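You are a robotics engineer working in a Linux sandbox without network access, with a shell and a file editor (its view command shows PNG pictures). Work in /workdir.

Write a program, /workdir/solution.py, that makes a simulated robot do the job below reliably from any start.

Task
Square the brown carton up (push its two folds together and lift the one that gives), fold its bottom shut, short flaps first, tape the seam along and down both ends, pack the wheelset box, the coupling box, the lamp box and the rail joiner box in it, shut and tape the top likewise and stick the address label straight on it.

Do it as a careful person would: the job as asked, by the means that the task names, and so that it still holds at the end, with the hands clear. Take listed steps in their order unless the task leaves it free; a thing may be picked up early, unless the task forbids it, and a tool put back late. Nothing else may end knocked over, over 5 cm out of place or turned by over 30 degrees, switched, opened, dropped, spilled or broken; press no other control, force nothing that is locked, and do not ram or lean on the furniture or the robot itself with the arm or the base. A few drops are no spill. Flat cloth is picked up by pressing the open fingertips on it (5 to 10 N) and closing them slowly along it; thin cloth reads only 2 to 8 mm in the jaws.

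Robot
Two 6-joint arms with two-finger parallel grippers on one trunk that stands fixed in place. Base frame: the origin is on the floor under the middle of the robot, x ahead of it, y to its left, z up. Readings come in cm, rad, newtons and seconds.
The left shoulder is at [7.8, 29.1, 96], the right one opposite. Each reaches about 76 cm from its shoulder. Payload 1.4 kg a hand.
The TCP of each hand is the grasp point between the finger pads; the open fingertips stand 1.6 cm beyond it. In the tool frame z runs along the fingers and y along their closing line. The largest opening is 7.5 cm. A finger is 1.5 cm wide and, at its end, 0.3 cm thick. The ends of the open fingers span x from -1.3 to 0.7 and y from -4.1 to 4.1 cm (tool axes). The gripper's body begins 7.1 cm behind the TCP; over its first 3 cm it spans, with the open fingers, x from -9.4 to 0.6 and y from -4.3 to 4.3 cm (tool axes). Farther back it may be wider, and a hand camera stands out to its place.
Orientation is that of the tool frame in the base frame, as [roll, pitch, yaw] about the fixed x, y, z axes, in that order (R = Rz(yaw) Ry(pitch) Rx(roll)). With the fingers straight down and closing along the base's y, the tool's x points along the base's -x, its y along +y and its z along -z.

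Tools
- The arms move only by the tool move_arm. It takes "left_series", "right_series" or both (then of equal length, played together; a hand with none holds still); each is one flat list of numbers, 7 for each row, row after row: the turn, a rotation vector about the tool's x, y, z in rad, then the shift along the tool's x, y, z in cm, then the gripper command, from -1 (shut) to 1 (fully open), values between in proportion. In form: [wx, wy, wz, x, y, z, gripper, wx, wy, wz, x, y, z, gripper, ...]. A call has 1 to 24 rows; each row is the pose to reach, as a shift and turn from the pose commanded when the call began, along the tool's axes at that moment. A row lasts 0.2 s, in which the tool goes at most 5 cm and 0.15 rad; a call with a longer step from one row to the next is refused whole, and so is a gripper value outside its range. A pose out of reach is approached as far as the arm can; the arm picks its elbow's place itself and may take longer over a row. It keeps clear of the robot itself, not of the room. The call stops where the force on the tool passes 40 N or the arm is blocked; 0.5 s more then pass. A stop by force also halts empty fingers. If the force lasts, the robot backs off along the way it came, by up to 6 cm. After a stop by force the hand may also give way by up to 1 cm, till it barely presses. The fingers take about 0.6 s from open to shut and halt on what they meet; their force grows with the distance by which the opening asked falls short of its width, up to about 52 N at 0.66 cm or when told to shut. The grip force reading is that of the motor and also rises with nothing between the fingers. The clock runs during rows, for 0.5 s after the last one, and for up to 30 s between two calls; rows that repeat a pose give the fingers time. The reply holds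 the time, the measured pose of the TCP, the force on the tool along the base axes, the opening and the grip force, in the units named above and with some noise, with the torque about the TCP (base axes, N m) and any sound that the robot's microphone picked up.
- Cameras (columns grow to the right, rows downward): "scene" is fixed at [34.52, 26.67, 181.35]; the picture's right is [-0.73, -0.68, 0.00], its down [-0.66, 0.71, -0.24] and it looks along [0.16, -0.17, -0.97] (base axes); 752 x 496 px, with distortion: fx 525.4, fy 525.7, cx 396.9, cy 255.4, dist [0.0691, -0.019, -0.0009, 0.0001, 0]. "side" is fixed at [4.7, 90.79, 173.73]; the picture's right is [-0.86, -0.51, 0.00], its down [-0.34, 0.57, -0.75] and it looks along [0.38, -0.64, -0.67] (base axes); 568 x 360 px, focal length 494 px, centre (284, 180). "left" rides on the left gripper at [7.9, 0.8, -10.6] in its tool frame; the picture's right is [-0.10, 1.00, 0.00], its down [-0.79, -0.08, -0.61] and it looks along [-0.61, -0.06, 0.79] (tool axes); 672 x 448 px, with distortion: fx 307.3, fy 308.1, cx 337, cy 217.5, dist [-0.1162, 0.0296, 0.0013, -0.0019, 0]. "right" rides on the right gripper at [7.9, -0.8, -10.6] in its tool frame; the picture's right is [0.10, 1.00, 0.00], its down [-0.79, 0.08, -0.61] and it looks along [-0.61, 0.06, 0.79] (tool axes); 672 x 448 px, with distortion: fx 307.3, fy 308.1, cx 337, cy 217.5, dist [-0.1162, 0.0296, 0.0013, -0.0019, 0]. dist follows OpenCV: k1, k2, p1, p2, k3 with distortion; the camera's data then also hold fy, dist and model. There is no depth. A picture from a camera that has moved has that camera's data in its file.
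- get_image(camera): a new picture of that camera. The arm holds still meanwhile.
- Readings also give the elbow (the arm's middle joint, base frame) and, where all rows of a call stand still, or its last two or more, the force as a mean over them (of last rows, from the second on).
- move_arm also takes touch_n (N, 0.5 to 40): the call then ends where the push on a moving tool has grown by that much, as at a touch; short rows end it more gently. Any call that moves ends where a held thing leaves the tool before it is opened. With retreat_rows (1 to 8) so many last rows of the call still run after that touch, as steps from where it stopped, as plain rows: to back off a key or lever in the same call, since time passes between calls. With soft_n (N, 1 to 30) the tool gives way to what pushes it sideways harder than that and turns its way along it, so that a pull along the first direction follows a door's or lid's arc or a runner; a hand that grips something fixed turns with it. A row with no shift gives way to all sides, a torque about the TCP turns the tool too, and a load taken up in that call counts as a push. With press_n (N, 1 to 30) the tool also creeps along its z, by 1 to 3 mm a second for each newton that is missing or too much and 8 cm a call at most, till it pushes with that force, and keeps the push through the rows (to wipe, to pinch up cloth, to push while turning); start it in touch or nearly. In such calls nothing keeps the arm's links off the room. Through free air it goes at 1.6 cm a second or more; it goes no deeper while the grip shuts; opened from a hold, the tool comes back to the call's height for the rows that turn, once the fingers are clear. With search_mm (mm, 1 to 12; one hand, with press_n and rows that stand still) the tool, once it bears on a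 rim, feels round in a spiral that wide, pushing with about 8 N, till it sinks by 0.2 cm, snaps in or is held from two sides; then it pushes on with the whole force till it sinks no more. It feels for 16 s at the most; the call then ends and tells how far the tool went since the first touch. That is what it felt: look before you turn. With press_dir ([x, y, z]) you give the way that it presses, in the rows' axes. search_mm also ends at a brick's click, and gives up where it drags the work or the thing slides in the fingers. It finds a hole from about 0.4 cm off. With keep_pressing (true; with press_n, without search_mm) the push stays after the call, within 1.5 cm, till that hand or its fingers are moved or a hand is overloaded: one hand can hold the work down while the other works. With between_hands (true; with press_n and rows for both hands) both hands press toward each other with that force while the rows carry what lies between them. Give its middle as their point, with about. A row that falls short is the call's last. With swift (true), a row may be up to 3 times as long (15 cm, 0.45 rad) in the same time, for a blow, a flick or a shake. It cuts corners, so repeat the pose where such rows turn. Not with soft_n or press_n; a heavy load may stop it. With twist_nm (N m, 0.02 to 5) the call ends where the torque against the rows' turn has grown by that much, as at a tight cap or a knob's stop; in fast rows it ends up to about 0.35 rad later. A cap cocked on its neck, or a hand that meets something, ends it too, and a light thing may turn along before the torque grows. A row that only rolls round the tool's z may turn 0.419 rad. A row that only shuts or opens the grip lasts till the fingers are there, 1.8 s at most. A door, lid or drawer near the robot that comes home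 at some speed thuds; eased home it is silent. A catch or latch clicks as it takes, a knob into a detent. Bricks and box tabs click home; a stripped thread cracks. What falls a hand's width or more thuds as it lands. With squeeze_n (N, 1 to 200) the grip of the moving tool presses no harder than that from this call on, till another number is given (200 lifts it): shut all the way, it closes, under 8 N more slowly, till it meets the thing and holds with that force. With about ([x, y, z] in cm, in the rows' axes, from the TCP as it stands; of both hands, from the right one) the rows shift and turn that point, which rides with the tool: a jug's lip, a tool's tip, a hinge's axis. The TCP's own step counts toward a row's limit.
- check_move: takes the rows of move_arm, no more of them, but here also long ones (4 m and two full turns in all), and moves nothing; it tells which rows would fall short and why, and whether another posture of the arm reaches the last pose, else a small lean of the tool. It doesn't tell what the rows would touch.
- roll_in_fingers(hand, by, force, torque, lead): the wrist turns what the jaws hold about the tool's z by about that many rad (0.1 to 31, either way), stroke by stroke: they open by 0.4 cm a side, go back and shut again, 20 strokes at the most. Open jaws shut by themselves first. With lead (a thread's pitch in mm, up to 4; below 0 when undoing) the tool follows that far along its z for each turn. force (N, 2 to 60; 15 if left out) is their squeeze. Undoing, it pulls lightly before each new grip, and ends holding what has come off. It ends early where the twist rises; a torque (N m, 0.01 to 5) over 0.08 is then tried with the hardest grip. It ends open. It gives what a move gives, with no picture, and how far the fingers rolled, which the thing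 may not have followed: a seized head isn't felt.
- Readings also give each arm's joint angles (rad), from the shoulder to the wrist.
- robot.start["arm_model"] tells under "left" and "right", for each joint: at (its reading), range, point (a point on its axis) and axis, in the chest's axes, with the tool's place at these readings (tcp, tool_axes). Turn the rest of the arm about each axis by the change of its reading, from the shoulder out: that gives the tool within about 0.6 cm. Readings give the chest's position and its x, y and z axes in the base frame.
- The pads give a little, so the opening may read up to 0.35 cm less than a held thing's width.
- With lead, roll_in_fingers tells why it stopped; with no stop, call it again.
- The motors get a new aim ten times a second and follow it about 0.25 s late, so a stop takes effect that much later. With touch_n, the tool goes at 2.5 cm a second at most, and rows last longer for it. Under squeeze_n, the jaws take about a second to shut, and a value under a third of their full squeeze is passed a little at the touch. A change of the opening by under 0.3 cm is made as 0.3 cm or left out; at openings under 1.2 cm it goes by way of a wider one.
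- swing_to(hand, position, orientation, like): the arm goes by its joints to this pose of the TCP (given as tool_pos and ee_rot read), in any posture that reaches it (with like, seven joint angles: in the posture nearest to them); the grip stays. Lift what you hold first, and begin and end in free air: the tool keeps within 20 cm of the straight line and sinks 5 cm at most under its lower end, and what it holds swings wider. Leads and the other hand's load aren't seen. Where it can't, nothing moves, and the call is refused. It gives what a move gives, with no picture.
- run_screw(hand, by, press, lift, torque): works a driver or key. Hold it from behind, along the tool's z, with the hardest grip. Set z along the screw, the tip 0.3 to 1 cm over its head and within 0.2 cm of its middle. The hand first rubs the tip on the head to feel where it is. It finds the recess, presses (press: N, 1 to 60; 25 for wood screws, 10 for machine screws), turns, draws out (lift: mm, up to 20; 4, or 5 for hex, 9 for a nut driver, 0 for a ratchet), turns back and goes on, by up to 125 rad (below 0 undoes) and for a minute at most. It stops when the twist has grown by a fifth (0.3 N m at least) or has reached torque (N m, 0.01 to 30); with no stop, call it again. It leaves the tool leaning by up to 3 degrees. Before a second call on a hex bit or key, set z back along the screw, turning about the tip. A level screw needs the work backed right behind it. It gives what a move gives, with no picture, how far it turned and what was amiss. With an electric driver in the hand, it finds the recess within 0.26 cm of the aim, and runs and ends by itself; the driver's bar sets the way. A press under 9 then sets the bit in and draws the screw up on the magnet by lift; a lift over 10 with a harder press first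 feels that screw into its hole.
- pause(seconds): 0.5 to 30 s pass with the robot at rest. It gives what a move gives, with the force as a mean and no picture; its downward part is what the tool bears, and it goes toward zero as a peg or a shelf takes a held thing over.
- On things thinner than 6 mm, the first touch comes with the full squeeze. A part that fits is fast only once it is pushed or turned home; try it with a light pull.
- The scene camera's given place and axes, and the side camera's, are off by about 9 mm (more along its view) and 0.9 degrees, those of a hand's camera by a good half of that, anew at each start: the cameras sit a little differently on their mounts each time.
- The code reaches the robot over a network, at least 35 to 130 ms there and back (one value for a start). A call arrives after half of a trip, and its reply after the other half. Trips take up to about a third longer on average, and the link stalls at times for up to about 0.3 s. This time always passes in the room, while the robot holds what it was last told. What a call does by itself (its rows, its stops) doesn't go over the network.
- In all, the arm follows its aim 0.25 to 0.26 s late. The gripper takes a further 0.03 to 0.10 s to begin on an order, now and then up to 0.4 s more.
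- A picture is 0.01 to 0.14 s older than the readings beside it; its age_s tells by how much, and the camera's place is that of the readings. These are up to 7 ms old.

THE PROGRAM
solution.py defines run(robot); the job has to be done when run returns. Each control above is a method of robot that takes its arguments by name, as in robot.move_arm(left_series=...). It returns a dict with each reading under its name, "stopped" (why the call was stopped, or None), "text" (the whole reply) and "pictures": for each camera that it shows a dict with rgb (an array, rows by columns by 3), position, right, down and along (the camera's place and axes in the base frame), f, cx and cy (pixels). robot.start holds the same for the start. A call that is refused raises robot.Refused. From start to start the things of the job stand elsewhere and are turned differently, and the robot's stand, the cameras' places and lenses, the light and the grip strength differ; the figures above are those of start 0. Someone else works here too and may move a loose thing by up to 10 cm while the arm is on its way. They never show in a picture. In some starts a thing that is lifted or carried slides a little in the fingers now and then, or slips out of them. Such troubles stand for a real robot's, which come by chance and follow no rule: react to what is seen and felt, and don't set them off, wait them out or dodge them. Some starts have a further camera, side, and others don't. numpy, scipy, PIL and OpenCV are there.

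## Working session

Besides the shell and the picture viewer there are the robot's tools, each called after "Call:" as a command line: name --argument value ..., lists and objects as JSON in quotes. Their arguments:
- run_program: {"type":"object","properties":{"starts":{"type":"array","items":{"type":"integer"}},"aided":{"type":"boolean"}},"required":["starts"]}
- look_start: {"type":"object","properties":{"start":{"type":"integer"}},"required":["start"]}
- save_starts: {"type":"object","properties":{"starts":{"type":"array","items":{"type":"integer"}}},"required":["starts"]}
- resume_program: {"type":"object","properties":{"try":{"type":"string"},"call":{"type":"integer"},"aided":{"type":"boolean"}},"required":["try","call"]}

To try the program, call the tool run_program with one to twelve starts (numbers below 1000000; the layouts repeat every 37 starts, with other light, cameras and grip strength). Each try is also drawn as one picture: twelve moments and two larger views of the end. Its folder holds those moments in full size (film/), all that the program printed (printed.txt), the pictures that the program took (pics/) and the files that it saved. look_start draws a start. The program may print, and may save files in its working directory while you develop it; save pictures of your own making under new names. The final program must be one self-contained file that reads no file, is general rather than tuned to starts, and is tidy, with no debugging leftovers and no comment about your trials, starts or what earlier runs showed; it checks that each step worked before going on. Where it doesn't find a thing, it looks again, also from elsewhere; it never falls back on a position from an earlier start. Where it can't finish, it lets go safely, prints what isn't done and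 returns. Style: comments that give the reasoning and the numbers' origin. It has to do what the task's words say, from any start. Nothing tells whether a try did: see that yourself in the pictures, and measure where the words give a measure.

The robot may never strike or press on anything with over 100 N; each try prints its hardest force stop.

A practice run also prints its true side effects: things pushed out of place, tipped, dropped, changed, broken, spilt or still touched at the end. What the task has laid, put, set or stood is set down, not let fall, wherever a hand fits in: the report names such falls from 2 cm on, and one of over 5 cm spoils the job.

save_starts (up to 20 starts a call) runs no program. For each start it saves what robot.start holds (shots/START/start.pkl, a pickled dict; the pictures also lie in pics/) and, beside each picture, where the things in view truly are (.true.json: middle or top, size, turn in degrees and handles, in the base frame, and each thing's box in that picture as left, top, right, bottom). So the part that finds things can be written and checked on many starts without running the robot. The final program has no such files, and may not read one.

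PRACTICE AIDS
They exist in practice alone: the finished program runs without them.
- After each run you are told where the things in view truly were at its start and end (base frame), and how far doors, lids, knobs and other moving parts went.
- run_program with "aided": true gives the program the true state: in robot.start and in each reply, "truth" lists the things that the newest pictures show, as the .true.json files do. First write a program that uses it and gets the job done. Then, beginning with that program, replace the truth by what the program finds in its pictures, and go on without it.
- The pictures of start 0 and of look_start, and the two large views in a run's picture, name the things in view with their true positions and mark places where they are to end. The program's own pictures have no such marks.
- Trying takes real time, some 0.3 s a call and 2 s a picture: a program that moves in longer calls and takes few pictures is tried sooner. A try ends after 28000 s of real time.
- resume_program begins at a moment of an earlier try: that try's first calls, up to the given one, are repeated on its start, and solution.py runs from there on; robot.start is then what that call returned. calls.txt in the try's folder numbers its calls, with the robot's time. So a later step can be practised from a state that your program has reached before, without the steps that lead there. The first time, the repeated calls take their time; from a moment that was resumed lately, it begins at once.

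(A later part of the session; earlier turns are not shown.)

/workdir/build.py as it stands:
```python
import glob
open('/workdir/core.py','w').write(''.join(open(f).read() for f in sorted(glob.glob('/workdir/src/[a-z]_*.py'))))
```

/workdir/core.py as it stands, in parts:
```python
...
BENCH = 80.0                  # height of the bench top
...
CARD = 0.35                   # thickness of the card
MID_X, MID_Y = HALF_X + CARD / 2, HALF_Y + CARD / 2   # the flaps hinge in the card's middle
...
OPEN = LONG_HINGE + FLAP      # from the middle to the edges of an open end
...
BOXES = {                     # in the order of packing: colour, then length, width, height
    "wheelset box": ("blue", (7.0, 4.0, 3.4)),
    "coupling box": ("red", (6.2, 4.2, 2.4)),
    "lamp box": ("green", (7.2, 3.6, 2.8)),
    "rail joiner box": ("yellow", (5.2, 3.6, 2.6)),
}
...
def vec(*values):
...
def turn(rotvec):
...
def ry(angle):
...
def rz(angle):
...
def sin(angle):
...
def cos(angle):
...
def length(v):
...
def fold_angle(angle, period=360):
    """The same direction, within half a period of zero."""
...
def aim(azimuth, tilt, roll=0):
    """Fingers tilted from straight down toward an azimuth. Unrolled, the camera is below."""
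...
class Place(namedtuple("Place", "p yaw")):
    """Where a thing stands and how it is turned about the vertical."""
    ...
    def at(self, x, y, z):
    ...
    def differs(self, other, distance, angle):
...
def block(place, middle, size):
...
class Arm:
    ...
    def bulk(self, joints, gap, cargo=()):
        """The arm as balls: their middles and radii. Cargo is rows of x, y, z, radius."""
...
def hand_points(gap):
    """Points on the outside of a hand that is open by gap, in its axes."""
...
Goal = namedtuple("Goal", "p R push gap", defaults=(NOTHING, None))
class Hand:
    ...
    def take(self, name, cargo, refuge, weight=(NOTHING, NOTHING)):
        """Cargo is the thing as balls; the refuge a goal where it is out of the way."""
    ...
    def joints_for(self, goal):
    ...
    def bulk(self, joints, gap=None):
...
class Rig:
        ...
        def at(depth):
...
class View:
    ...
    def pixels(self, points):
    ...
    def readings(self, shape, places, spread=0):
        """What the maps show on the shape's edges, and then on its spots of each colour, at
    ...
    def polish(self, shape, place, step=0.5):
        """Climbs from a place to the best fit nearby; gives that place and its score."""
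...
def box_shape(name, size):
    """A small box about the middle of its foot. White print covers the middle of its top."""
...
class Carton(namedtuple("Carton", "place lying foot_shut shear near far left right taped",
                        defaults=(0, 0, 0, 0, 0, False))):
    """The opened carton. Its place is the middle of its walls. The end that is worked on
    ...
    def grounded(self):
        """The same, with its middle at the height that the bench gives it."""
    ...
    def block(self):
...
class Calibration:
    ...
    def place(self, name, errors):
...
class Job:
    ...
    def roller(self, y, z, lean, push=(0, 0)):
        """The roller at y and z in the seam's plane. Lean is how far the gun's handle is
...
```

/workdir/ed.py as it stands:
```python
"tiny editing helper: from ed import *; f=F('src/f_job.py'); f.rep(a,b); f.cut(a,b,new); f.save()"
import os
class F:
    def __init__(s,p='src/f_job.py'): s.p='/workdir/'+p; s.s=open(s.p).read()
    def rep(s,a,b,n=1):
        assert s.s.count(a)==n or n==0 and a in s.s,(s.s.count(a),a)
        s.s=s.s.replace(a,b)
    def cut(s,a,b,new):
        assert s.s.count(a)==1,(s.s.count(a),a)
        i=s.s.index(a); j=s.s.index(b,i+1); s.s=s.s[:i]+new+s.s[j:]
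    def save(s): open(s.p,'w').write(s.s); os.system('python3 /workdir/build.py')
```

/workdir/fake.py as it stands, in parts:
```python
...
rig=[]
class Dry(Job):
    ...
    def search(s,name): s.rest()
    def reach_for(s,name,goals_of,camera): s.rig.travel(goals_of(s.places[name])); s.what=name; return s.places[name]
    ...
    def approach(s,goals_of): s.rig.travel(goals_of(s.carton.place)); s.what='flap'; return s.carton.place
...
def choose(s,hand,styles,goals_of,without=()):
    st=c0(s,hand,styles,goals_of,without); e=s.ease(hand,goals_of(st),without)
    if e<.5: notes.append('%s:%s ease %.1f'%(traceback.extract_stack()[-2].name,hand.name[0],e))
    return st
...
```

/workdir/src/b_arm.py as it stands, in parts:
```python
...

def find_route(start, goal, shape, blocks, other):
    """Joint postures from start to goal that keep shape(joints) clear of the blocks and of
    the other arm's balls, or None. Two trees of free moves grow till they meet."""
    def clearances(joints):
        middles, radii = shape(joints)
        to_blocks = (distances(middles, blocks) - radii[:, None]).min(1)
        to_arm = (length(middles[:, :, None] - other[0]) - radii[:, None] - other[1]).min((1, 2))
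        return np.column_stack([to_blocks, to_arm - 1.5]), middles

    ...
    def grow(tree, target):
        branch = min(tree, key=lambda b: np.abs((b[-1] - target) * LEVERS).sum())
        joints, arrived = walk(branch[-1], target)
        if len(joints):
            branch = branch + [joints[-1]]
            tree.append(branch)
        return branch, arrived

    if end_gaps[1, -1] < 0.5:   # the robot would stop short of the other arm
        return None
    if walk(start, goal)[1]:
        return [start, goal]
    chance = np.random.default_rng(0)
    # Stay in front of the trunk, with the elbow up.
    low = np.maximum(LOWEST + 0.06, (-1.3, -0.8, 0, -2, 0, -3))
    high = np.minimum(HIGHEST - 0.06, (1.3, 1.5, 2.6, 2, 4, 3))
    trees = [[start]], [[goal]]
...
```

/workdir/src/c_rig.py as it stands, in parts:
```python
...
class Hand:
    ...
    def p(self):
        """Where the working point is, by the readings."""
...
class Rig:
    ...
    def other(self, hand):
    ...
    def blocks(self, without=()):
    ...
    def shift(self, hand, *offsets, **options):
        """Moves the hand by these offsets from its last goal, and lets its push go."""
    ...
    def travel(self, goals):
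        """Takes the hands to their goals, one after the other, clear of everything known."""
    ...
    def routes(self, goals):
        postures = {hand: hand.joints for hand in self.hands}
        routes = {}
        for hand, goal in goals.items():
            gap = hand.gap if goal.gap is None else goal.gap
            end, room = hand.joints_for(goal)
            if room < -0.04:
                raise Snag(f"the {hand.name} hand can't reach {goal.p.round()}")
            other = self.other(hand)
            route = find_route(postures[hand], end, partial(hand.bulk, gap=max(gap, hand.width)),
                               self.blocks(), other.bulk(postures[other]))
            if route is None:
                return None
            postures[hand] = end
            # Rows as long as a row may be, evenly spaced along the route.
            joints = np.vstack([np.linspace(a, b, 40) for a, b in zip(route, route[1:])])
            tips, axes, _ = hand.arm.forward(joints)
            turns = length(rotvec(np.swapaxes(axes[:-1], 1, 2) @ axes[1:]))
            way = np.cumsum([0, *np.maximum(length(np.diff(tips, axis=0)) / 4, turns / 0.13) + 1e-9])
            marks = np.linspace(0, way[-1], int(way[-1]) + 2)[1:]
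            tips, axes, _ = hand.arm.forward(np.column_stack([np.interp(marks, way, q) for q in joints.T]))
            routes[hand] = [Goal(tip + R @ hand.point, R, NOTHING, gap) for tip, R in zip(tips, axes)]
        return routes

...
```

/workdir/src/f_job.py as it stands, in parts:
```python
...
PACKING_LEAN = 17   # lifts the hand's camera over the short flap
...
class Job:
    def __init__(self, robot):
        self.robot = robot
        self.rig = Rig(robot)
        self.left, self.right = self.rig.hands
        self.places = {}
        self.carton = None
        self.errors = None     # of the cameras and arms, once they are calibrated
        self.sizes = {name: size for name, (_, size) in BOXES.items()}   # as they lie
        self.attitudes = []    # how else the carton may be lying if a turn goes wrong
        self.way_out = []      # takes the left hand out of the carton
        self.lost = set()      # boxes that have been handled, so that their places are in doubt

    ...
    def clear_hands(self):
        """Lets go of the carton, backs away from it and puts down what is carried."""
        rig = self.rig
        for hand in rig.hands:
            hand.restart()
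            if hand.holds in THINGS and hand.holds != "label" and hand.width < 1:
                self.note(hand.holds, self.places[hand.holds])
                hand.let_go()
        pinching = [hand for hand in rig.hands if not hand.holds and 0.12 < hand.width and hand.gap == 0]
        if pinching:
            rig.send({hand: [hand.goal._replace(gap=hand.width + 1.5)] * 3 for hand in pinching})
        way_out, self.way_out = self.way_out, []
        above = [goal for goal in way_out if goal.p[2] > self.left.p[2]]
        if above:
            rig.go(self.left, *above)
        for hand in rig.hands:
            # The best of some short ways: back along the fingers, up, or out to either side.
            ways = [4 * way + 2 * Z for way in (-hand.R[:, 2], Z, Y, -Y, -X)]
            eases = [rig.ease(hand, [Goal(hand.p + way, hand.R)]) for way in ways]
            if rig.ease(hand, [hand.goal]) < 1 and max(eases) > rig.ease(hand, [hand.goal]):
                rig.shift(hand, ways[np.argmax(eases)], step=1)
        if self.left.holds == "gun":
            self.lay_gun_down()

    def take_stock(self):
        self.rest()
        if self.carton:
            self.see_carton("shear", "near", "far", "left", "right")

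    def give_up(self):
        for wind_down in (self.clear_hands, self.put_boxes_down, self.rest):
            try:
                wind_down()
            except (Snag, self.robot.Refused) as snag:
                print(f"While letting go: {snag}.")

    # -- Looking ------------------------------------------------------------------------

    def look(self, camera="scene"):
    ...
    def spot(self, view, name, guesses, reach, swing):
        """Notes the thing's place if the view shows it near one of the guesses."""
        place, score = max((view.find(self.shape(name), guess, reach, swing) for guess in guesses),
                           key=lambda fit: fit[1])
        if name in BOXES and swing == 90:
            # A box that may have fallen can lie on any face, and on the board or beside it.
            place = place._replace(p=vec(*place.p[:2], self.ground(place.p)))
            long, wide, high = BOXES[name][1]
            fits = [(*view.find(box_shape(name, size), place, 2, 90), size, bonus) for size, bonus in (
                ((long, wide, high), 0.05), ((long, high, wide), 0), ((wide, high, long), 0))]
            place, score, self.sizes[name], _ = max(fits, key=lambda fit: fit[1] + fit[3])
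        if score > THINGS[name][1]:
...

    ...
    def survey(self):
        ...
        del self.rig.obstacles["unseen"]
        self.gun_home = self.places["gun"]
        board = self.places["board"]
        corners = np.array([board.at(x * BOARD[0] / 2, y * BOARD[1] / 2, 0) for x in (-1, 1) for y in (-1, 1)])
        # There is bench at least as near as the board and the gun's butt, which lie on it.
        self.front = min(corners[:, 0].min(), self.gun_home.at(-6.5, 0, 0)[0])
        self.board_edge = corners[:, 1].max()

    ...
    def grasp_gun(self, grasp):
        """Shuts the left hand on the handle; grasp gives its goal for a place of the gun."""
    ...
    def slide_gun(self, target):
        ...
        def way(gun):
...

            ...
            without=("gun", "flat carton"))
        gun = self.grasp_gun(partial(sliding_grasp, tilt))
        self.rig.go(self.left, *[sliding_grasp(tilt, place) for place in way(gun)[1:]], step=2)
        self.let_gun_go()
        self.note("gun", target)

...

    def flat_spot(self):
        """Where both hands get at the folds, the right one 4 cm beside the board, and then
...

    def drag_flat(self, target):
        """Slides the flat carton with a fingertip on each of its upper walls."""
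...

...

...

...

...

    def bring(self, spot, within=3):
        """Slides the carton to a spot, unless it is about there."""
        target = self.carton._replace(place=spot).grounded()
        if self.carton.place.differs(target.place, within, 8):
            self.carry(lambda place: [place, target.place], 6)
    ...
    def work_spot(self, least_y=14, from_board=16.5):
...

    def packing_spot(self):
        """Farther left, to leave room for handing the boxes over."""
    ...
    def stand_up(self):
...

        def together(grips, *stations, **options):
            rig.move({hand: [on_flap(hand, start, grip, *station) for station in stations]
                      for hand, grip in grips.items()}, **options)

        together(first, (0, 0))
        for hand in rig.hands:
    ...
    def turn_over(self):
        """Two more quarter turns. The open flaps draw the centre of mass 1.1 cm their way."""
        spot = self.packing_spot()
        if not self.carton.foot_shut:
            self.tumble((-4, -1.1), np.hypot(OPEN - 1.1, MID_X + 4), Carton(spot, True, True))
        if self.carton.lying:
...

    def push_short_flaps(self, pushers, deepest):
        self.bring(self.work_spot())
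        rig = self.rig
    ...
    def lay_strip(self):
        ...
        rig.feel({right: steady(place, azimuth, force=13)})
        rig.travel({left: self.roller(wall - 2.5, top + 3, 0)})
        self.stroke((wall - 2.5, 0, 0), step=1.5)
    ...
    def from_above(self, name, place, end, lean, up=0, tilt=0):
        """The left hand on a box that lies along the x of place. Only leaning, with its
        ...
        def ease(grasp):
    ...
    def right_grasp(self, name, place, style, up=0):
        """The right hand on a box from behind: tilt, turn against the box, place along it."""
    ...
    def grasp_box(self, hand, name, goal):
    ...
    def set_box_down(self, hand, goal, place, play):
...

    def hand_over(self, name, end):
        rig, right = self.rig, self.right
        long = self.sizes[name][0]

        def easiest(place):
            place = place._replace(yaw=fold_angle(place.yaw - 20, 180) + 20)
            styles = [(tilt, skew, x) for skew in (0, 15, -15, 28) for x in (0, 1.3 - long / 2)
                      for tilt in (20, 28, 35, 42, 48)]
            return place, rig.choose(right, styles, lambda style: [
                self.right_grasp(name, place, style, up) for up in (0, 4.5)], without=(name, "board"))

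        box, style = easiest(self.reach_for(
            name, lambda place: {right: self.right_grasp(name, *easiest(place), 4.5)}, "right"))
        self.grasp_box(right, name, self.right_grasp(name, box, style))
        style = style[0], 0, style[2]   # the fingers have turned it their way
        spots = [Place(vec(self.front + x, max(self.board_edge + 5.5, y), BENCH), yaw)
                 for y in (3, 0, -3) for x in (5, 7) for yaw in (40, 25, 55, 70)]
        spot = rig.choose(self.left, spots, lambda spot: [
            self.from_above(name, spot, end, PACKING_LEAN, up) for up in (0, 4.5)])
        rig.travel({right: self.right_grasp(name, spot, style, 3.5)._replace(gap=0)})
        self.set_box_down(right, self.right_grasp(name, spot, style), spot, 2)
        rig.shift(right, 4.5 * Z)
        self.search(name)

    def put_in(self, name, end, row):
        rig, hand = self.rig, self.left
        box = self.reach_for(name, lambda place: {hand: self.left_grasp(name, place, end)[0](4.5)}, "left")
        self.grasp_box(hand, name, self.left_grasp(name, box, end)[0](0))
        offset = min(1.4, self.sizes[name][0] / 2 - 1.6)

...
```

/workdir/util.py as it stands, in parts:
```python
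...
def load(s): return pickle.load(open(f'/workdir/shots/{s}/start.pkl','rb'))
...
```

```bash
cd /workdir; cat > e.py <<'E'
from ed import *
f=F('src/b_arm.py')
f.rep("if end_gaps[1, -1] < 0.5:","if end_gaps[1, -1] < -0.7:")
f.save()
f=F('src/f_job.py')
f.cut('    def flat_spot(self):','    def drag_flat(self','''    def lying_spot(self):
        """Where the hands get at the short flaps of the lying carton with their cameras
        between trunk and bench: far out, but short of the card, 35 cm behind the front."""
        return Place(vec(min(51.5, self.front + 20.5), np.clip(self.board_edge + 29, 20, 27), BENCH), -6)

    def flat_spot(self):
        """The right fingertip needs 4 cm between its fold and the board. If that puts the
        carton far to the left, it has to lie nearer for the right arm to reach."""
        x, y, _ = self.lying_spot().p
        more = max(self.board_edge + 29 - y, 0)
        return Place(vec(min(x, 51.5 - more), y + more, BENCH), -6)

''')
f.cut('''        rig = self.rig
        spot = self.work_spot()

        def on_flap(hand, start, grip''','''        def together(grips''','''        rig = self.rig

        def on_flap(hand, start, spot, grip, turned, up=0.7, out=0, gap=None):
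            """A grip is how far across the flap it is, and the tilt it would have at no turn."""
            across, tilt = grip
            middle = start.p + (spot.p - start.p) * min(turned / 45, 1)
            middle[2] = BENCH + OPEN * sin(turned) + (MID_X + CARD / 2) * cos(turned) + up
            R = rz(start.yaw + (spot.yaw - start.yaw) * turned / 90) @ ry(turned)
            return Goal(middle + R @ vec(2.6 - OPEN - out, hand.side * MID_Y, across), R @ aim(0, tilt), gap=gap)

        def easiest(spot, grips, stations):
            """The best grip for each hand, and the ease of the one that is worse off."""
            def goals(hand, grip):
                return [on_flap(hand, self.carton.place, spot, grip, *station) for station in stations]

            best = {hand: rig.choose(hand, grips, partial(goals, hand), without=("carton",)) for hand in rig.hands}
            return best, min(rig.ease(hand, goals(hand, grip), without=("carton",)) for hand, grip in best.items())

        # Low on the flap at first, for the fingers' slanted backs to clear the upper flap.
        def first_grips(spot):
            return easiest(spot, [(-4.8, tilt) for tilt in (72, 68, 65, 62)], ((0, 0, 3.5), (0, 0), (45,)))

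        def second_grips(spot):
            return easiest(spot, [(across, tilt) for across in (1, -2) for tilt in range(108, 145, 5)],
                           ((45,), (90,), (90, 0.2, 3)))

        # The right wrist can't follow all the way round to the working yaw.
        spots = [Place(self.work_spot().p - X * nearer, yaw) for nearer in (0, 2) for yaw in (-12, -6, 0)]
        spot = max(spots, key=lambda spot: min(second_grips(spot)[1], 0.7))
        if first_grips(spot)[1] < 0.15:
            self.bring(self.lying_spot(), 0)
        first, second = first_grips(spot)[0], second_grips(spot)[0]
        start = self.approach(lambda place: {
            hand: on_flap(hand, place, spot, grip, 0, 7, 3.5, 4.5) for hand, grip in first.items()})

''')
f.rep("on_flap(hand, start, grip, *station) for station in stations]\n                      for hand, grip in grips.items()}, **options)\n\n        together(first, (0, 0))","on_flap(hand, start, spot, grip, *station) for station in stations]\n                      for hand, grip in grips.items()}, **options)\n\n        together(first, (0, 0, 3.5), (0, 0))")
f.rep('''    def bring(self, spot, within=3):
        """Slides the carton to a spot, unless it is about there."""
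        target = self.carton._replace(place=spot).grounded()
        if self.carton.place.differs(target.place, within, 8):''','''    def bring(self, spot, distance=3, angle=8):
        """Slides the carton to a spot, unless it is about there."""
        target = self.carton._replace(place=spot).grounded()
        if self.carton.place.differs(target.place, distance, angle):''')
f.rep('''    def push_short_flaps(self, pushers, deepest):
        self.bring(self.work_spot())''','''    def push_short_flaps(self, pushers, deepest):
        self.bring(self.work_spot(), 4, 26)   # turning would shear the open tube''')
f.save()
E
python3 e.py; python3 build.py; (OMP_NUM_THREADS=1 python3 fake.py 31 1 21 5 > d0.txt 2>&1 &  OMP_NUM_THREADS=1 python3 fake.py 22 3 10 25 > d1.txt 2>&1; wait); cat d0.txt d1.txt
```

```text
31 calls 134 rows 1525 18s FAIL tape the bottom: there is no free way for the left hand ['tape1895', 'lay_strip1963', 'travel535']
1 calls 134 rows 1543 16s easiest:l ease 0.4 easiest:l ease 0.4 FAIL tape the bottom: there is no free way for the left hand ['tape1895', 'lay_strip1963', 'travel535']
21 calls 382 rows 4279 34s easiest:r ease -1.6 easiest:r ease -0.6 easiest:r ease 0.1 easiest:r ease -1.5 easiest:r ease -0.7 easiest:r ease -0.1 easiest:r ease -2.0 easiest:r ease -0.7 easiest:r ease 0.1 [3](-0.09, 'r', 'D', 'grip') push_short_flaps:r ease -1.3 [4](-0.19, 'r', 'D', 'fold') carry:l ease -2.1 carry:l ease -0.1 [7](-0.08, 'l', 'D', 'follow') hand_over:l ease -0.1 [9](-0.05, 'r', 'D', 'hand_over') hand_over:l ease -0.3 carry:l ease -0.0
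5 calls 135 rows 1547 13s FAIL tape the bottom: there is no free way for the left hand ['tape1895', 'lay_strip1963', 'travel535']
22 calls 135 rows 1536 16s easiest:r ease 0.0 easiest:r ease 0.4 FAIL tape the bottom: there is no free way for the left hand ['tape1895', 'lay_strip1963', 'travel535']
3 calls 203 rows 2337 25s easiest:r ease -2.1 easiest:r ease -1.3 easiest:r ease -0.5 easiest:r ease -2.3 easiest:r ease -1.1 easiest:r ease -0.2 easiest:r ease -3.3 easiest:r ease -0.4 easiest:r ease -0.2 [3](-0.05, 'r', 'D', 'grip') push_short_flaps:r ease -0.3 [4](-0.04, 'r', 'D', 'fold') carry:l ease -2.0 carry:l ease -0.2 [7](-0.07, 'l', 'J4', 'follow') easiest:r ease -1.2 FAIL pack the coupling box: the right hand can't reach [72. -8. 87.] ['pack1994', 'hand_over2072', 'reach_for36']
10 calls 134 rows 1542 16s easiest:r ease -0.1 easiest:r ease 0.3 FAIL tape the bottom: there is no free way for the left hand ['tape1895', 'lay_strip1963', 'travel535']
25 calls 135 rows 1542 13s easiest:r ease 0.0 easiest:r ease 0.4 FAIL tape the bottom: there is no free way for the left hand ['tape1895', 'lay_strip1963', 'travel535']
```

```bash
cd /workdir; cat > t1.py <<'E'
import util; from dev import *
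job=Job(type('R',(),{'start':util.load(31)})); L,R=job.left,job.right
job.carton=Carton(Place(vec(45,14,0),-22),False,False).grounded(); place=job.carton.place
L.take('gun',GUN_BALLS,None); L.point=ROLLER
top, wall = SHUT + ROLLER_RADIUS, -END - ROLLER_RADIUS
for foot in(False,True):
  job.carton=Carton(Place(vec(45,14,0),-22),False,foot).grounded(); place=job.carton.place
  for az in (117,112):
    gr=Goal(place.at(5, -6, SHUT + 0.65), place.R @ aim(az, 75, -10))
    B=R.bulk(R.joints_for(gr)[0],0)
    for st in((wall-2.5,top+3,0),(wall-2.5,0,0),(wall,0,0),(wall,4.2,0),(wall+4,top,8),(-4,top,15)):
        A=L.bulk(L.joints_for(job.roller(*st))[0],2.2)
        D=length(A[0][:,None]-B[0])-A[1][:,None]-B[1]; i,j=np.unravel_index(D.argmin(),D.shape); nh=len(hand_points(0))
        own=np.r_[0:nh,nh+len(GUN_BALLS):len(D)]
        print(foot,az,st,'%.1f'%D.min(),i,j,nh,len(B[1]),'own %.1f'%D[own].min(), GUN_BALLS[i-nh] if nh<=i<nh+len(GUN_BALLS) else '', hand_points(0)[j] if j<nh else j-nh)
E
python3 t1.py
```

```text
False 117 (-14.6, 9.024999999999999, 0) 0.5 98 85 82 90 own 7.2 (np.float64(9.0), np.float64(-6.45), -1, 1.6) 3
False 117 (-14.6, 0, 0) 2.5 88 40 82 90 own 4.4 (np.float64(11.82842712474619), np.float64(0.37842712474618967), -1, 1.6) [ 0.6  4.3 -8.7]
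False 117 (-12.1, 0, 0) 2.0 88 40 82 90 own 3.7 (np.float64(11.82842712474619), np.float64(0.37842712474618967), -1, 1.6) [ 0.6  4.3 -8.7]
False 117 (-12.1, 4.2, 0) 2.4 104 40 82 90 own 6.5 (17, 1, -0.9, 1.4) [ 0.6  4.3 -8.7]
False 117 (-8.1, 6.0249999999999995, 8) 2.3 102 6 82 90 own 8.8 (19.5, 3.3, -0.9, 1.4) [ 0.7  0.6 -1.5]
False 117 (-4, 6.0249999999999995, 15) 2.4 102 2 82 90 own 12.2 (19.5, 3.3, -0.9, 1.4) [-0.3  0.3  0. ]
False 112 (-14.6, 9.024999999999999, 0) 0.3 98 85 82 90 own 7.7 (np.float64(9.0), np.float64(-6.45), -1, 1.6) 3
False 112 (-14.6, 0, 0) 1.9 88 40 82 90 own 3.8 (np.float64(11.82842712474619), np.float64(0.37842712474618967), -1, 1.6) [ 0.6  4.3 -8.7]
False 112 (-12.1, 0, 0) 1.1 88 40 82 90 own 3.2 (np.float64(11.82842712474619), np.float64(0.37842712474618967), -1, 1.6) [ 0.6  4.3 -8.7]
False 112 (-12.1, 4.2, 0) 1.6 104 40 82 90 own 6.1 (17, 1, -0.9, 1.4) [ 0.6  4.3 -8.7]
False 112 (-8.1, 6.0249999999999995, 8) 1.7 86 46 82 90 own 8.6 (np.float64(13.0), np.float64(-2.45), -1, 1.6) [-4.4  4.3 -8.7]
False 112 (-4, 6.0249999999999995, 15) 2.4 98 52 82 90 own 12.1 (np.float64(9.0), np.float64(-6.45), -1, 1.6) [-9.4  4.3 -8.7]
True 117 (-14.6, 9.024999999999999, 0) 0.9 96 85 82 90 own 6.4 (np.float64(6.171572875253809), np.float64(-5.27842712474619), -1, 1.6) 3
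True 117 (-14.6, 0, 0) 2.5 88 40 82 90 own 4.4 (np.float64(11.82842712474619), np.float64(0.37842712474618967), -1, 1.6) [ 0.6  4.3 -8.7]
True 117 (-12.1, 0, 0) 2.0 88 40 82 90 own 3.7 (np.float64(11.82842712474619), np.float64(0.37842712474618967), -1, 1.6) [ 0.6  4.3 -8.7]
True 117 (-12.1, 4.2, 0) 2.4 104 40 82 90 own 6.5 (17, 1, -0.9, 1.4) [ 0.6  4.3 -8.7]
True 117 (-8.1, 6.0249999999999995, 8) 2.3 102 6 82 90 own 8.8 (19.5, 3.3, -0.9, 1.4) [ 0.7  0.6 -1.5]
True 117 (-4, 6.0249999999999995, 15) 2.4 102 2 82 90 own 12.2 (19.5, 3.3, -0.9, 1.4) [-0.3  0.3  0. ]
True 112 (-14.6, 9.024999999999999, 0) 0.6 98 85 82 90 own 6.9 (np.float64(9.0), np.float64(-6.45), -1, 1.6) 3
True 112 (-14.6, 0, 0) 1.9 88 40 82 90 own 3.8 (np.float64(11.82842712474619), np.float64(0.37842712474618967), -1, 1.6) [ 0.6  4.3 -8.7]
True 112 (-12.1, 0, 0) 1.1 88 40 82 90 own 3.2 (np.float64(11.82842712474619), np.float64(0.37842712474618967), -1, 1.6) [ 0.6  4.3 -8.7]
True 112 (-12.1, 4.2, 0) 1.6 104 40 82 90 own 6.1 (17, 1, -0.9, 1.4) [ 0.6  4.3 -8.7]
True 112 (-8.1, 6.0249999999999995, 8) 1.7 86 46 82 90 own 8.6 (np.float64(13.0), np.float64(-2.45), -1, 1.6) [-4.4  4.3 -8.7]
True 112 (-4, 6.0249999999999995, 15) 2.4 98 52 82 90 own 12.1 (np.float64(9.0), np.float64(-6.45), -1, 1.6) [-9.4  4.3 -8.7]
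```

```bash
cd /workdir; cat > e.py <<'E'
from ed import *
f=F('src/b_arm.py')
f.rep('''    if end_gaps[1, -1] < -0.7:   # the robot would stop short of the other arm
        return None
''','')
f.rep('''def find_route(start''','''def air_between(balls, others):
    """The least gap between two lots of balls; the first may be given for many postures."""
    (middles, radii), (other_middles, other_radii) = balls, others
    return (length(middles[..., None, :] - other_middles) - radii[:, None] - other_radii).min((-2, -1))


def find_route(start''')
f.rep('''        to_arm = (length(middles[:, :, None] - other[0]) - radii[:, None] - other[1]).min((1, 2))
        return np.column_stack([to_blocks, to_arm - 1.5]), middles''','''        return np.column_stack([to_blocks, air_between((middles, radii), other) - 1.5]), middles''')
f.save()
f=F('src/c_rig.py')
f.rep('''            other = self.other(hand)
            route = find_route(postures[hand], end, partial(hand.bulk, gap=max(gap, hand.width)),
                               self.blocks(), other.bulk(postures[other]))
            if route is None:
''','''            other = self.other(hand).bulk(postures[self.other(hand)])
            # The robot itself stops an arm that comes within 1 cm of the other one.
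            route = air_between(hand.arm.bulk(end, gap), other) > 1 and find_route(
                postures[hand], end, partial(hand.bulk, gap=max(gap, hand.width)), self.blocks(), other)
            if not route:
''')
f.save()
f=F('src/f_job.py')
f.rep("rig.travel({left: self.roller(wall - 2.5, top + 3, 0)})","rig.travel({left: self.roller(wall - 2.5, top + 1, 0)})")
f.rep('''    def packing_spot(self):''','''    def standing_spot(self):
        """Where the carton is stood up; the right wrist can't follow it round to the working yaw."""
        return Place(self.work_spot(from_board=13.5).p - X, -6)

    def packing_spot(self):''')
f.rep('''        # The right wrist can't follow all the way round to the working yaw.
        spots = [Place(self.work_spot().p - X * nearer, yaw) for nearer in (0, 2) for yaw in (-12, -6, 0)]
''','''        spot = self.standing_spot()
        spots = [Place(spot.p + X * x, spot.yaw + yaw) for x in (1, -1) for yaw in (-6, 0, 6)]
''')
f.rep('''        self.bring(self.work_spot(), 4, 26)   # turning would shear the open tube
''','''        if self.carton.foot_shut:
            self.bring(self.work_spot())
        else:
            self.bring(self.standing_spot(), 4, 16)   # sliding may shear the open tube
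''')
f.rep('''        spot = self.packing_spot()
        if not self.carton.foot_shut:''','''        spot = self.packing_spot()
        spot.p[1] = min(spot.p[1], 26)   # farther left, the hand would come down on the gun
        if not self.carton.foot_shut:''')
f.cut('''    def hand_over(self, name, end):''','''    def put_in(self''','''    def hand_over(self, name, end):
        rig, right = self.rig, self.right
        long = self.sizes[name][0]
        spots = [Place(vec(self.front + x, max(self.board_edge + 5.5, y), BENCH), yaw)
                 for y in (3, 0, -3) for x in (5, 7, 3) for yaw in (40, 25, 55, 70)]
        spot = rig.choose(self.left, spots, lambda spot: [
            self.from_above(name, spot, end, PACKING_LEAN, up) for up in (0, 4.5)])

        def at_spot(style, up=0):
            tilt, _, x = style   # the fingers turn a box their way as they shut
            return self.right_grasp(name, spot, (tilt, 0, x), up)

        def easiest(place):
            place = place._replace(yaw=fold_angle(place.yaw - 20, 180) + 20)
            styles = [(tilt, skew, x) for skew in (0, 15, -15, 28) for x in (0, 1.3 - long / 2)
                      for tilt in (20, 28, 35, 42, 48)]
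            return place, rig.choose(right, styles, lambda style: [
                goal for up in (0, 4.5) for goal in (self.right_grasp(name, place, style, up), at_spot(style, up))],
                without=(name, "board"))

        box, style = easiest(self.reach_for(
            name, lambda place: {right: self.right_grasp(name, *easiest(place), 4.5)}, "right"))
        self.grasp_box(right, name, self.right_grasp(name, box, style))
        rig.travel({right: at_spot(style, 3.5)._replace(gap=0)})
        self.set_box_down(right, at_spot(style), spot, 2)
        rig.shift(right, 4.5 * Z)
        self.search(name)

''')
f.save()
f=F('fake.py')
f.rep("    if e<.5: notes.append(","    if e<.5 and not any(f.name=='<lambda>' for f in traceback.extract_stack()[-5:-1]): notes.append(")
f.save()
E
python3 e.py; python3 build.py; (OMP_NUM_THREADS=1 python3 fake.py 31 1 21 5 19 14 > d0.txt 2>&1 &  OMP_NUM_THREADS=1 python3 fake.py 22 3 10 25 28 9 > d1.txt 2>&1; wait); cat d0.txt d1.txt
```

```text
31 calls 373 rows 4074 41s carry:l ease 0.4
1 calls 372 rows 4103 39s easiest:l ease 0.4 easiest:l ease 0.4
21 calls 392 rows 4376 44s easiest:r ease -2.0 carry:l ease -0.0 [8](-0.0, 'l', 'D', 'follow') hand_over:l ease 0.2 hand_over:l ease 0.0 carry:l ease -0.0
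5 calls 374 rows 4117 43s
19 calls 375 rows 4140 38s hand_over:l ease 0.2 hand_over:l ease -0.0 carry:l ease 0.4
14 calls 384 rows 4216 42s [2](-0.02, 'l', 'D', 'travel') easiest:l ease -0.1 carry:l ease 0.4
22 calls 374 rows 4100 37s carry:l ease 0.4
3 calls 210 rows 2448 29s easiest:r ease -3.3 carry:l ease 0.4 carry:r ease -0.0 FAIL pack the coupling box: the right hand can't reach [72. -8. 87.] ['pack2006', 'hand_over2093', 'reach_for36']
10 calls 374 rows 4122 41s hand_over:l ease 0.2 hand_over:l ease -0.0 carry:l ease 0.4
25 calls 375 rows 4120 38s carry:l ease 0.4 slide_gun:l ease -1.2
28 calls 375 rows 4123 37s hand_over:l ease -0.1 hand_over:l ease -0.3 carry:l ease 0.4
9 calls 351 rows 3855 45s easiest:r ease -0.0 [9](-0.02, 'r', 'D', 'travel') easiest:r ease 0.1 carry:l ease 0.4 carry:r ease -0.9 roll_flap:r ease -0.2 roll_flap:r ease -0.4 lay_strip:r ease -0.6 stick_label:r ease -11.6 FAIL stick the label on: the right hand can't reach [ 55. -18.  89.] ['stick_label2141', 'reach_for36', 'travel533']
```

```bash
cd /workdir; ls runs | tail -12; cat t_cf.py; cat > t1.py <<'E'
import glob; from dev import *; from t_cf import load
rows=[]
for f in sorted(glob.glob('runs/081_*/look_*.pkl')):
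    d=pickle.load(open(f,'rb'))
    if d['by'] not in('search',) or 'pack' not in d['stage']: continue
    v=load(f); v=v[0] if isinstance(v,tuple) else v
    out=[]
    for n in BOXES:
        t=d['truth'].get(n)
        if not t: continue
        pl=Place(vec(*t['centre'][:2],t['foot_top_z'][0]),t['yaw'])
        for m in BOXES:
            sh=box_shape(m,BOXES[m][1]); p,sc=v.polish(sh,pl); e,(val,cl)=list(v.readings(sh,np.array([[*p.p,p.yaw]])))
            rows.append((n,m,sc,(val[0]*cl).sum()/max(cl.sum(),1),t['foot_top_z'][0]))
for n in BOXES:
    for m in BOXES:
        a=np.array([r[2:] for r in rows if r[:2]==(n,m)]); print(n[:5],m[:5],len(a),'score',np.percentile(a[:,0],[0,10,50,100]).round(2).tolist(),'tint',np.percentile(a[:,1],[0,10,50,100]).round(2).tolist())
E
OMP_NUM_THREADS=1 python3 t1.py
```

```text
079_start22
079_start5
079_start7
080_start20
081_start1
081_start12
081_start20
081_start22
081_start30
081_start34
081_start5
081_start7
"carton fits on saved looks: t_cf.py glob..."
import sys,glob,pickle; from dev import *
from PIL import Image,ImageDraw
def load(f):
    d=pickle.load(open(f,'rb')); v=View(d['picture'],d['covers'],1 if d['camera']=='scene' else 2)
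    if 'eye' in d: v.eye,v.axes=d['eye'],d['axes']
    elif d['camera']=='scene': v.eye,v.axes=v.eye+d['err'][0],v.axes@d['err'][1].T
    return d,v
def draw(v,cs,out='v/m.png',k=3,crop=None):
    im=Image.fromarray(v.rgb).resize((v.rgb.shape[1]*k,v.rgb.shape[0]*k),Image.LANCZOS); D=ImageDraw.Draw(im); U=[]
    for (sh,pl),col in zip(cs,('red','lime','cyan')):
        p=np.vstack(sh.points); p=p[~hidden(p,pl.local(v.eye),sh.blocks)]
        for u in (v.pixels(p@pl.R.T+pl.p)+.5)*k: D.ellipse([*(u-1),*(u+1)],fill=col); U.append(u)
    U=np.array(U); im=im.crop([*(U.min(0)-60),*(U.max(0)+60)])
    if out: im.save(out)
    return im
if __name__=='__main__':
  d,v=load('runs/073_start31/look_215.pkl'); c=d['carton']; t=true_carton(d['truth'],c)[0]
  for taped in (False,True):
    c=c._replace(taped=taped); f,s=c.fit(v,(),3,10); print(taped,brief(f),s,v.polish(c.shape(),t.place))
  draw(v,[(c.shape(),f.place),(c.shape(),t.place)])Traceback (most recent call last):
  File "/workdir/t1.py", line 13, in <module>
    sh=box_shape(m,BOXES[m][1]); p,sc=v.polish(sh,pl); e,(val,cl)=list(v.readings(sh,np.array([[*p.p,p.yaw]])))
                                      ^^^^^^^^
AttributeError: 'dict' object has no attribute 'polish'
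```

```bash
cd /workdir; sed -i "s/v=load(f); v=v\[0\] if isinstance(v,tuple) else v/v=load(f)[1]/" t1.py; OMP_NUM_THREADS=1 python3 t1.py
```

```text
wheel wheel 27 score [0.56, 0.58, 0.73, 0.77] tint [0.0, 0.07, 0.39, 0.44]
wheel coupl 27 score [0.46, 0.46, 0.49, 0.53] tint [0.0, 0.0, 0.0, 0.03]
wheel lamp  27 score [0.49, 0.49, 0.53, 0.54] tint [0.0, 0.0, 0.02, 0.02]
wheel rail  27 score [0.44, 0.44, 0.47, 0.49] tint [0.0, 0.0, 0.0, 0.0]
coupl wheel 27 score [0.19, 0.22, 0.42, 0.48] tint [0.0, 0.0, 0.0, 0.0]
coupl coupl 27 score [0.28, 0.29, 0.64, 0.94] tint [0.1, 0.2, 0.26, 0.78]
coupl lamp  27 score [0.17, 0.21, 0.39, 0.46] tint [0.0, 0.0, 0.0, 0.0]
coupl rail  27 score [0.22, 0.23, 0.42, 0.45] tint [0.0, 0.0, 0.01, 0.08]
lamp  wheel 27 score [0.47, 0.48, 0.5, 0.55] tint [0.0, 0.0, 0.0, 0.0]
lamp  coupl 27 score [0.4, 0.41, 0.42, 0.47] tint [0.0, 0.0, 0.0, 0.0]
lamp  lamp  27 score [0.54, 0.61, 0.65, 0.73] tint [0.01, 0.14, 0.28, 0.42]
lamp  rail  27 score [0.44, 0.44, 0.48, 0.52] tint [0.0, 0.0, 0.01, 0.08]
rail  wheel 27 score [0.19, 0.33, 0.35, 0.4] tint [0.0, 0.0, 0.0, 0.03]
rail  coupl 27 score [0.22, 0.37, 0.45, 0.46] tint [0.0, 0.0, 0.0, 0.03]
rail  lamp  27 score [0.22, 0.33, 0.36, 0.41] tint [0.0, 0.0, 0.01, 0.02]
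rail  rail  27 score [0.32, 0.62, 0.87, 0.9] tint [0.21, 0.26, 0.66, 0.79]
```

```bash
cd /workdir; cat > t1.py <<'E'
import glob; from dev import *; from t_cf import load,draw
from PIL import Image
ims=[]
for f in sorted(glob.glob('runs/081_*/look_*.pkl')):
    d=pickle.load(open(f,'rb'))
    if d['by'] not in('search',) or 'pack' not in d['stage']: continue
    v=load(f)[1]
    for n in BOXES:
        t=d['truth'].get(n)
        if not t: continue
        pl=Place(vec(*t['centre'][:2],t['foot_top_z'][0]),t['yaw'])
        sh=box_shape(n,BOXES[n][1]); p,sc=v.polish(sh,pl); e,(val,cl)=list(v.readings(sh,np.array([[*p.p,p.yaw]])))
        ti=(val[0]*cl).sum()/max(cl.sum(),1)
        if ti<.16 or sc<.5:
            print(f[5:],d['stage'][9:],'|',n,pl.p,round(sc,2),round(ti,2)); u=v.pixels(pl.p).astype(int); ims.append(Image.fromarray(v.rgb).crop((u[0]-50,u[1]-50,u[0]+50,u[1]+50)).resize((250,250),Image.LANCZOS))
M=Image.new('RGB',(1250,250*((len(ims)+4)//5)))
for i,im in enumerate(ims): M.paste(im,(i%5*250,i//5*250))
M.save('v/m.png')
E
OMP_NUM_THREADS=1 python3 t1.py
```

```text
081_start12/look_271.pkl wheelset box | wheelset box [45.   2.7 80. ] 0.58 0.1
081_start12/look_379.pkl lamp box | lamp box [45.  3. 80.] 0.55 0.04
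081_start20/look_293.pkl wheelset box | wheelset box [40.4  2.9 80. ] 0.58 0.01
081_start20/look_299.pkl wheelset box | wheelset box [37.7 -5.9 80. ] 0.56 0.0
081_start20/look_335.pkl coupling box | coupling box [40.4  0.  80. ] 0.56 0.1
081_start20/look_354.pkl coupling box | coupling box [47.4 18.6 80.7] 0.43 0.33
081_start20/look_371.pkl lamp box | coupling box [47.4 18.6 80.7] 0.43 0.32
081_start20/look_371.pkl lamp box | lamp box [40.3  2.9 80. ] 0.56 0.01
081_start20/look_389.pkl lamp box | coupling box [47.3 18.7 80.7] 0.42 0.32
081_start20/look_406.pkl rail joiner box | coupling box [47.3 18.7 80.7] 0.44 0.32
081_start20/look_424.pkl rail joiner box | coupling box [47.3 18.7 80.7] 0.42 0.34
081_start20/look_424.pkl rail joiner box | rail joiner box [42.2 20.  80.7] 0.45 0.41
081_start34/look_369.pkl wheelset box | wheelset box [39.7  2.8 80. ] 0.56 0.02
081_start34/look_422.pkl coupling box | coupling box [46.7 18.4 80.7] 0.29 0.2
081_start34/look_440.pkl lamp box | coupling box [46.7 18.4 80.7] 0.28 0.2
081_start34/look_440.pkl lamp box | lamp box [39.7  2.9 80. ] 0.54 0.02
081_start34/look_459.pkl lamp box | coupling box [46.7 18.4 80.7] 0.29 0.21
081_start34/look_476.pkl rail joiner box | coupling box [46.7 18.4 80.7] 0.29 0.21
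081_start34/look_495.pkl rail joiner box | coupling box [46.7 18.4 80.7] 0.28 0.2
081_start34/look_495.pkl rail joiner box | rail joiner box [41.8 20.  80.7] 0.32 0.27
```

View /workdir/v/m.png

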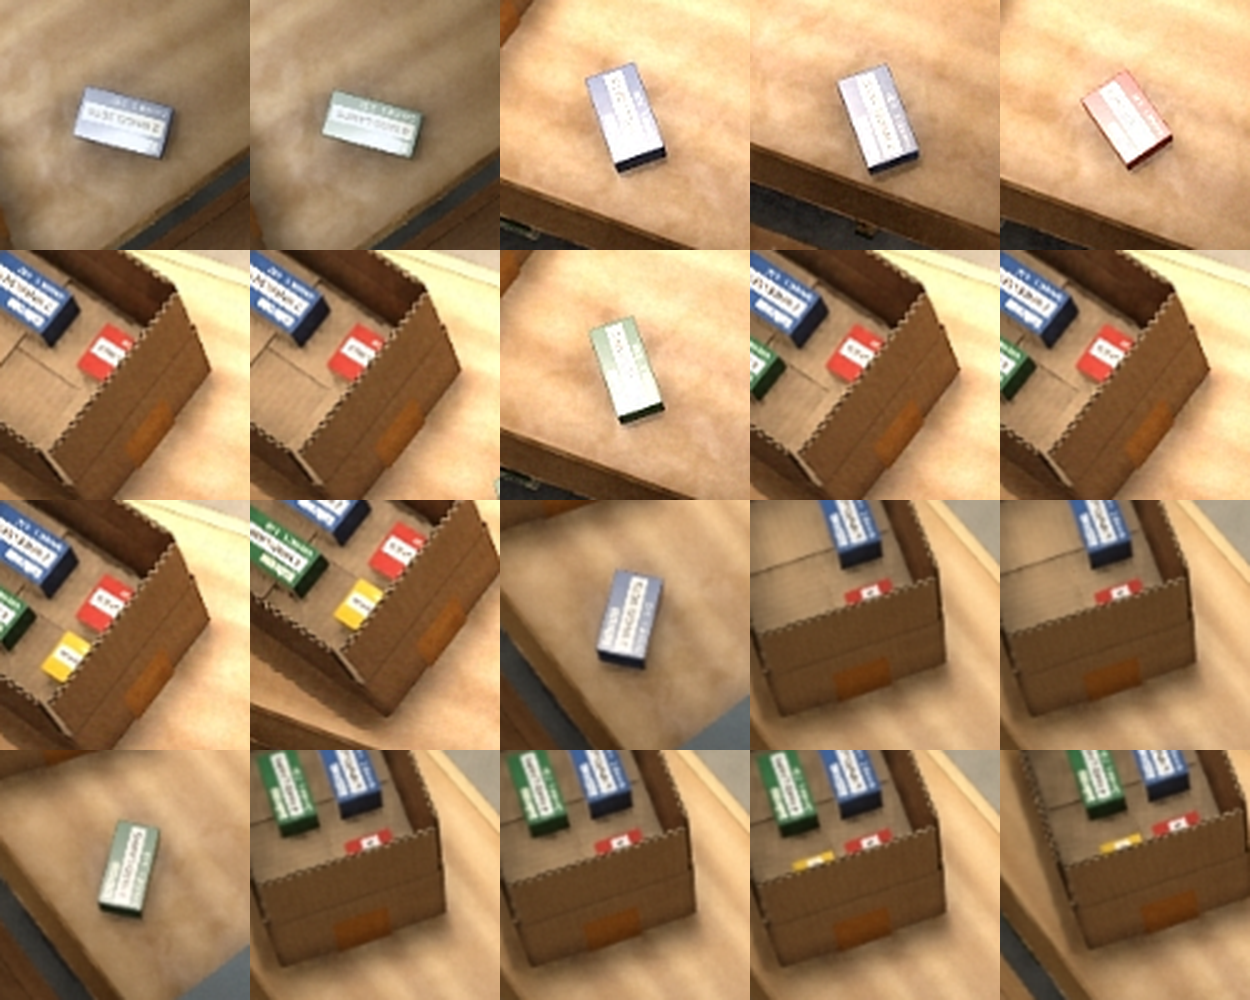

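```bash
cd /workdir; cat > e.py <<'E'
from ed import *
f=F('src/f_job.py')
f.rep('''        """Notes the thing's place if the view shows it near one of the guesses."""
''','''        """Notes the thing's place if the view shows it near one of the guesses."""
        if name in BOXES and name in self.places:
            # Glare can wash a box's colour out, and then another box would fit as well.
            view.covers += [block(self.places[other], (0, 0, size[2] / 2), vec(*size) + 0.8)
                            for other, size in self.sizes.items() if other != name]
''')
f.rep('''        self.gun_home = self.places["gun"]
        board =''','''        board =''')
f.rep("self.gun_home.at(-6.5, 0, 0)[0])",'self.places["gun"].at(-6.5, 0, 0)[0])')
f.rep('''        gun = self.grasp_gun(partial(sliding_grasp, tilt))
''','''        gun = self.grasp_gun(partial(sliding_grasp, tilt))
        self.gun_home = self.gun_home or gun
''')
f.rep('''        self.errors = None ''','''        self.gun_home = None   # where the gun lay when it was first taken
        self.errors = None ''')
f.save()
E
python3 e.py; python3 build.py; cat solution.py
```

```text
import sys; sys.path.insert(0,'/workdir')
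import dev
def run(robot): dev.go(robot)
```

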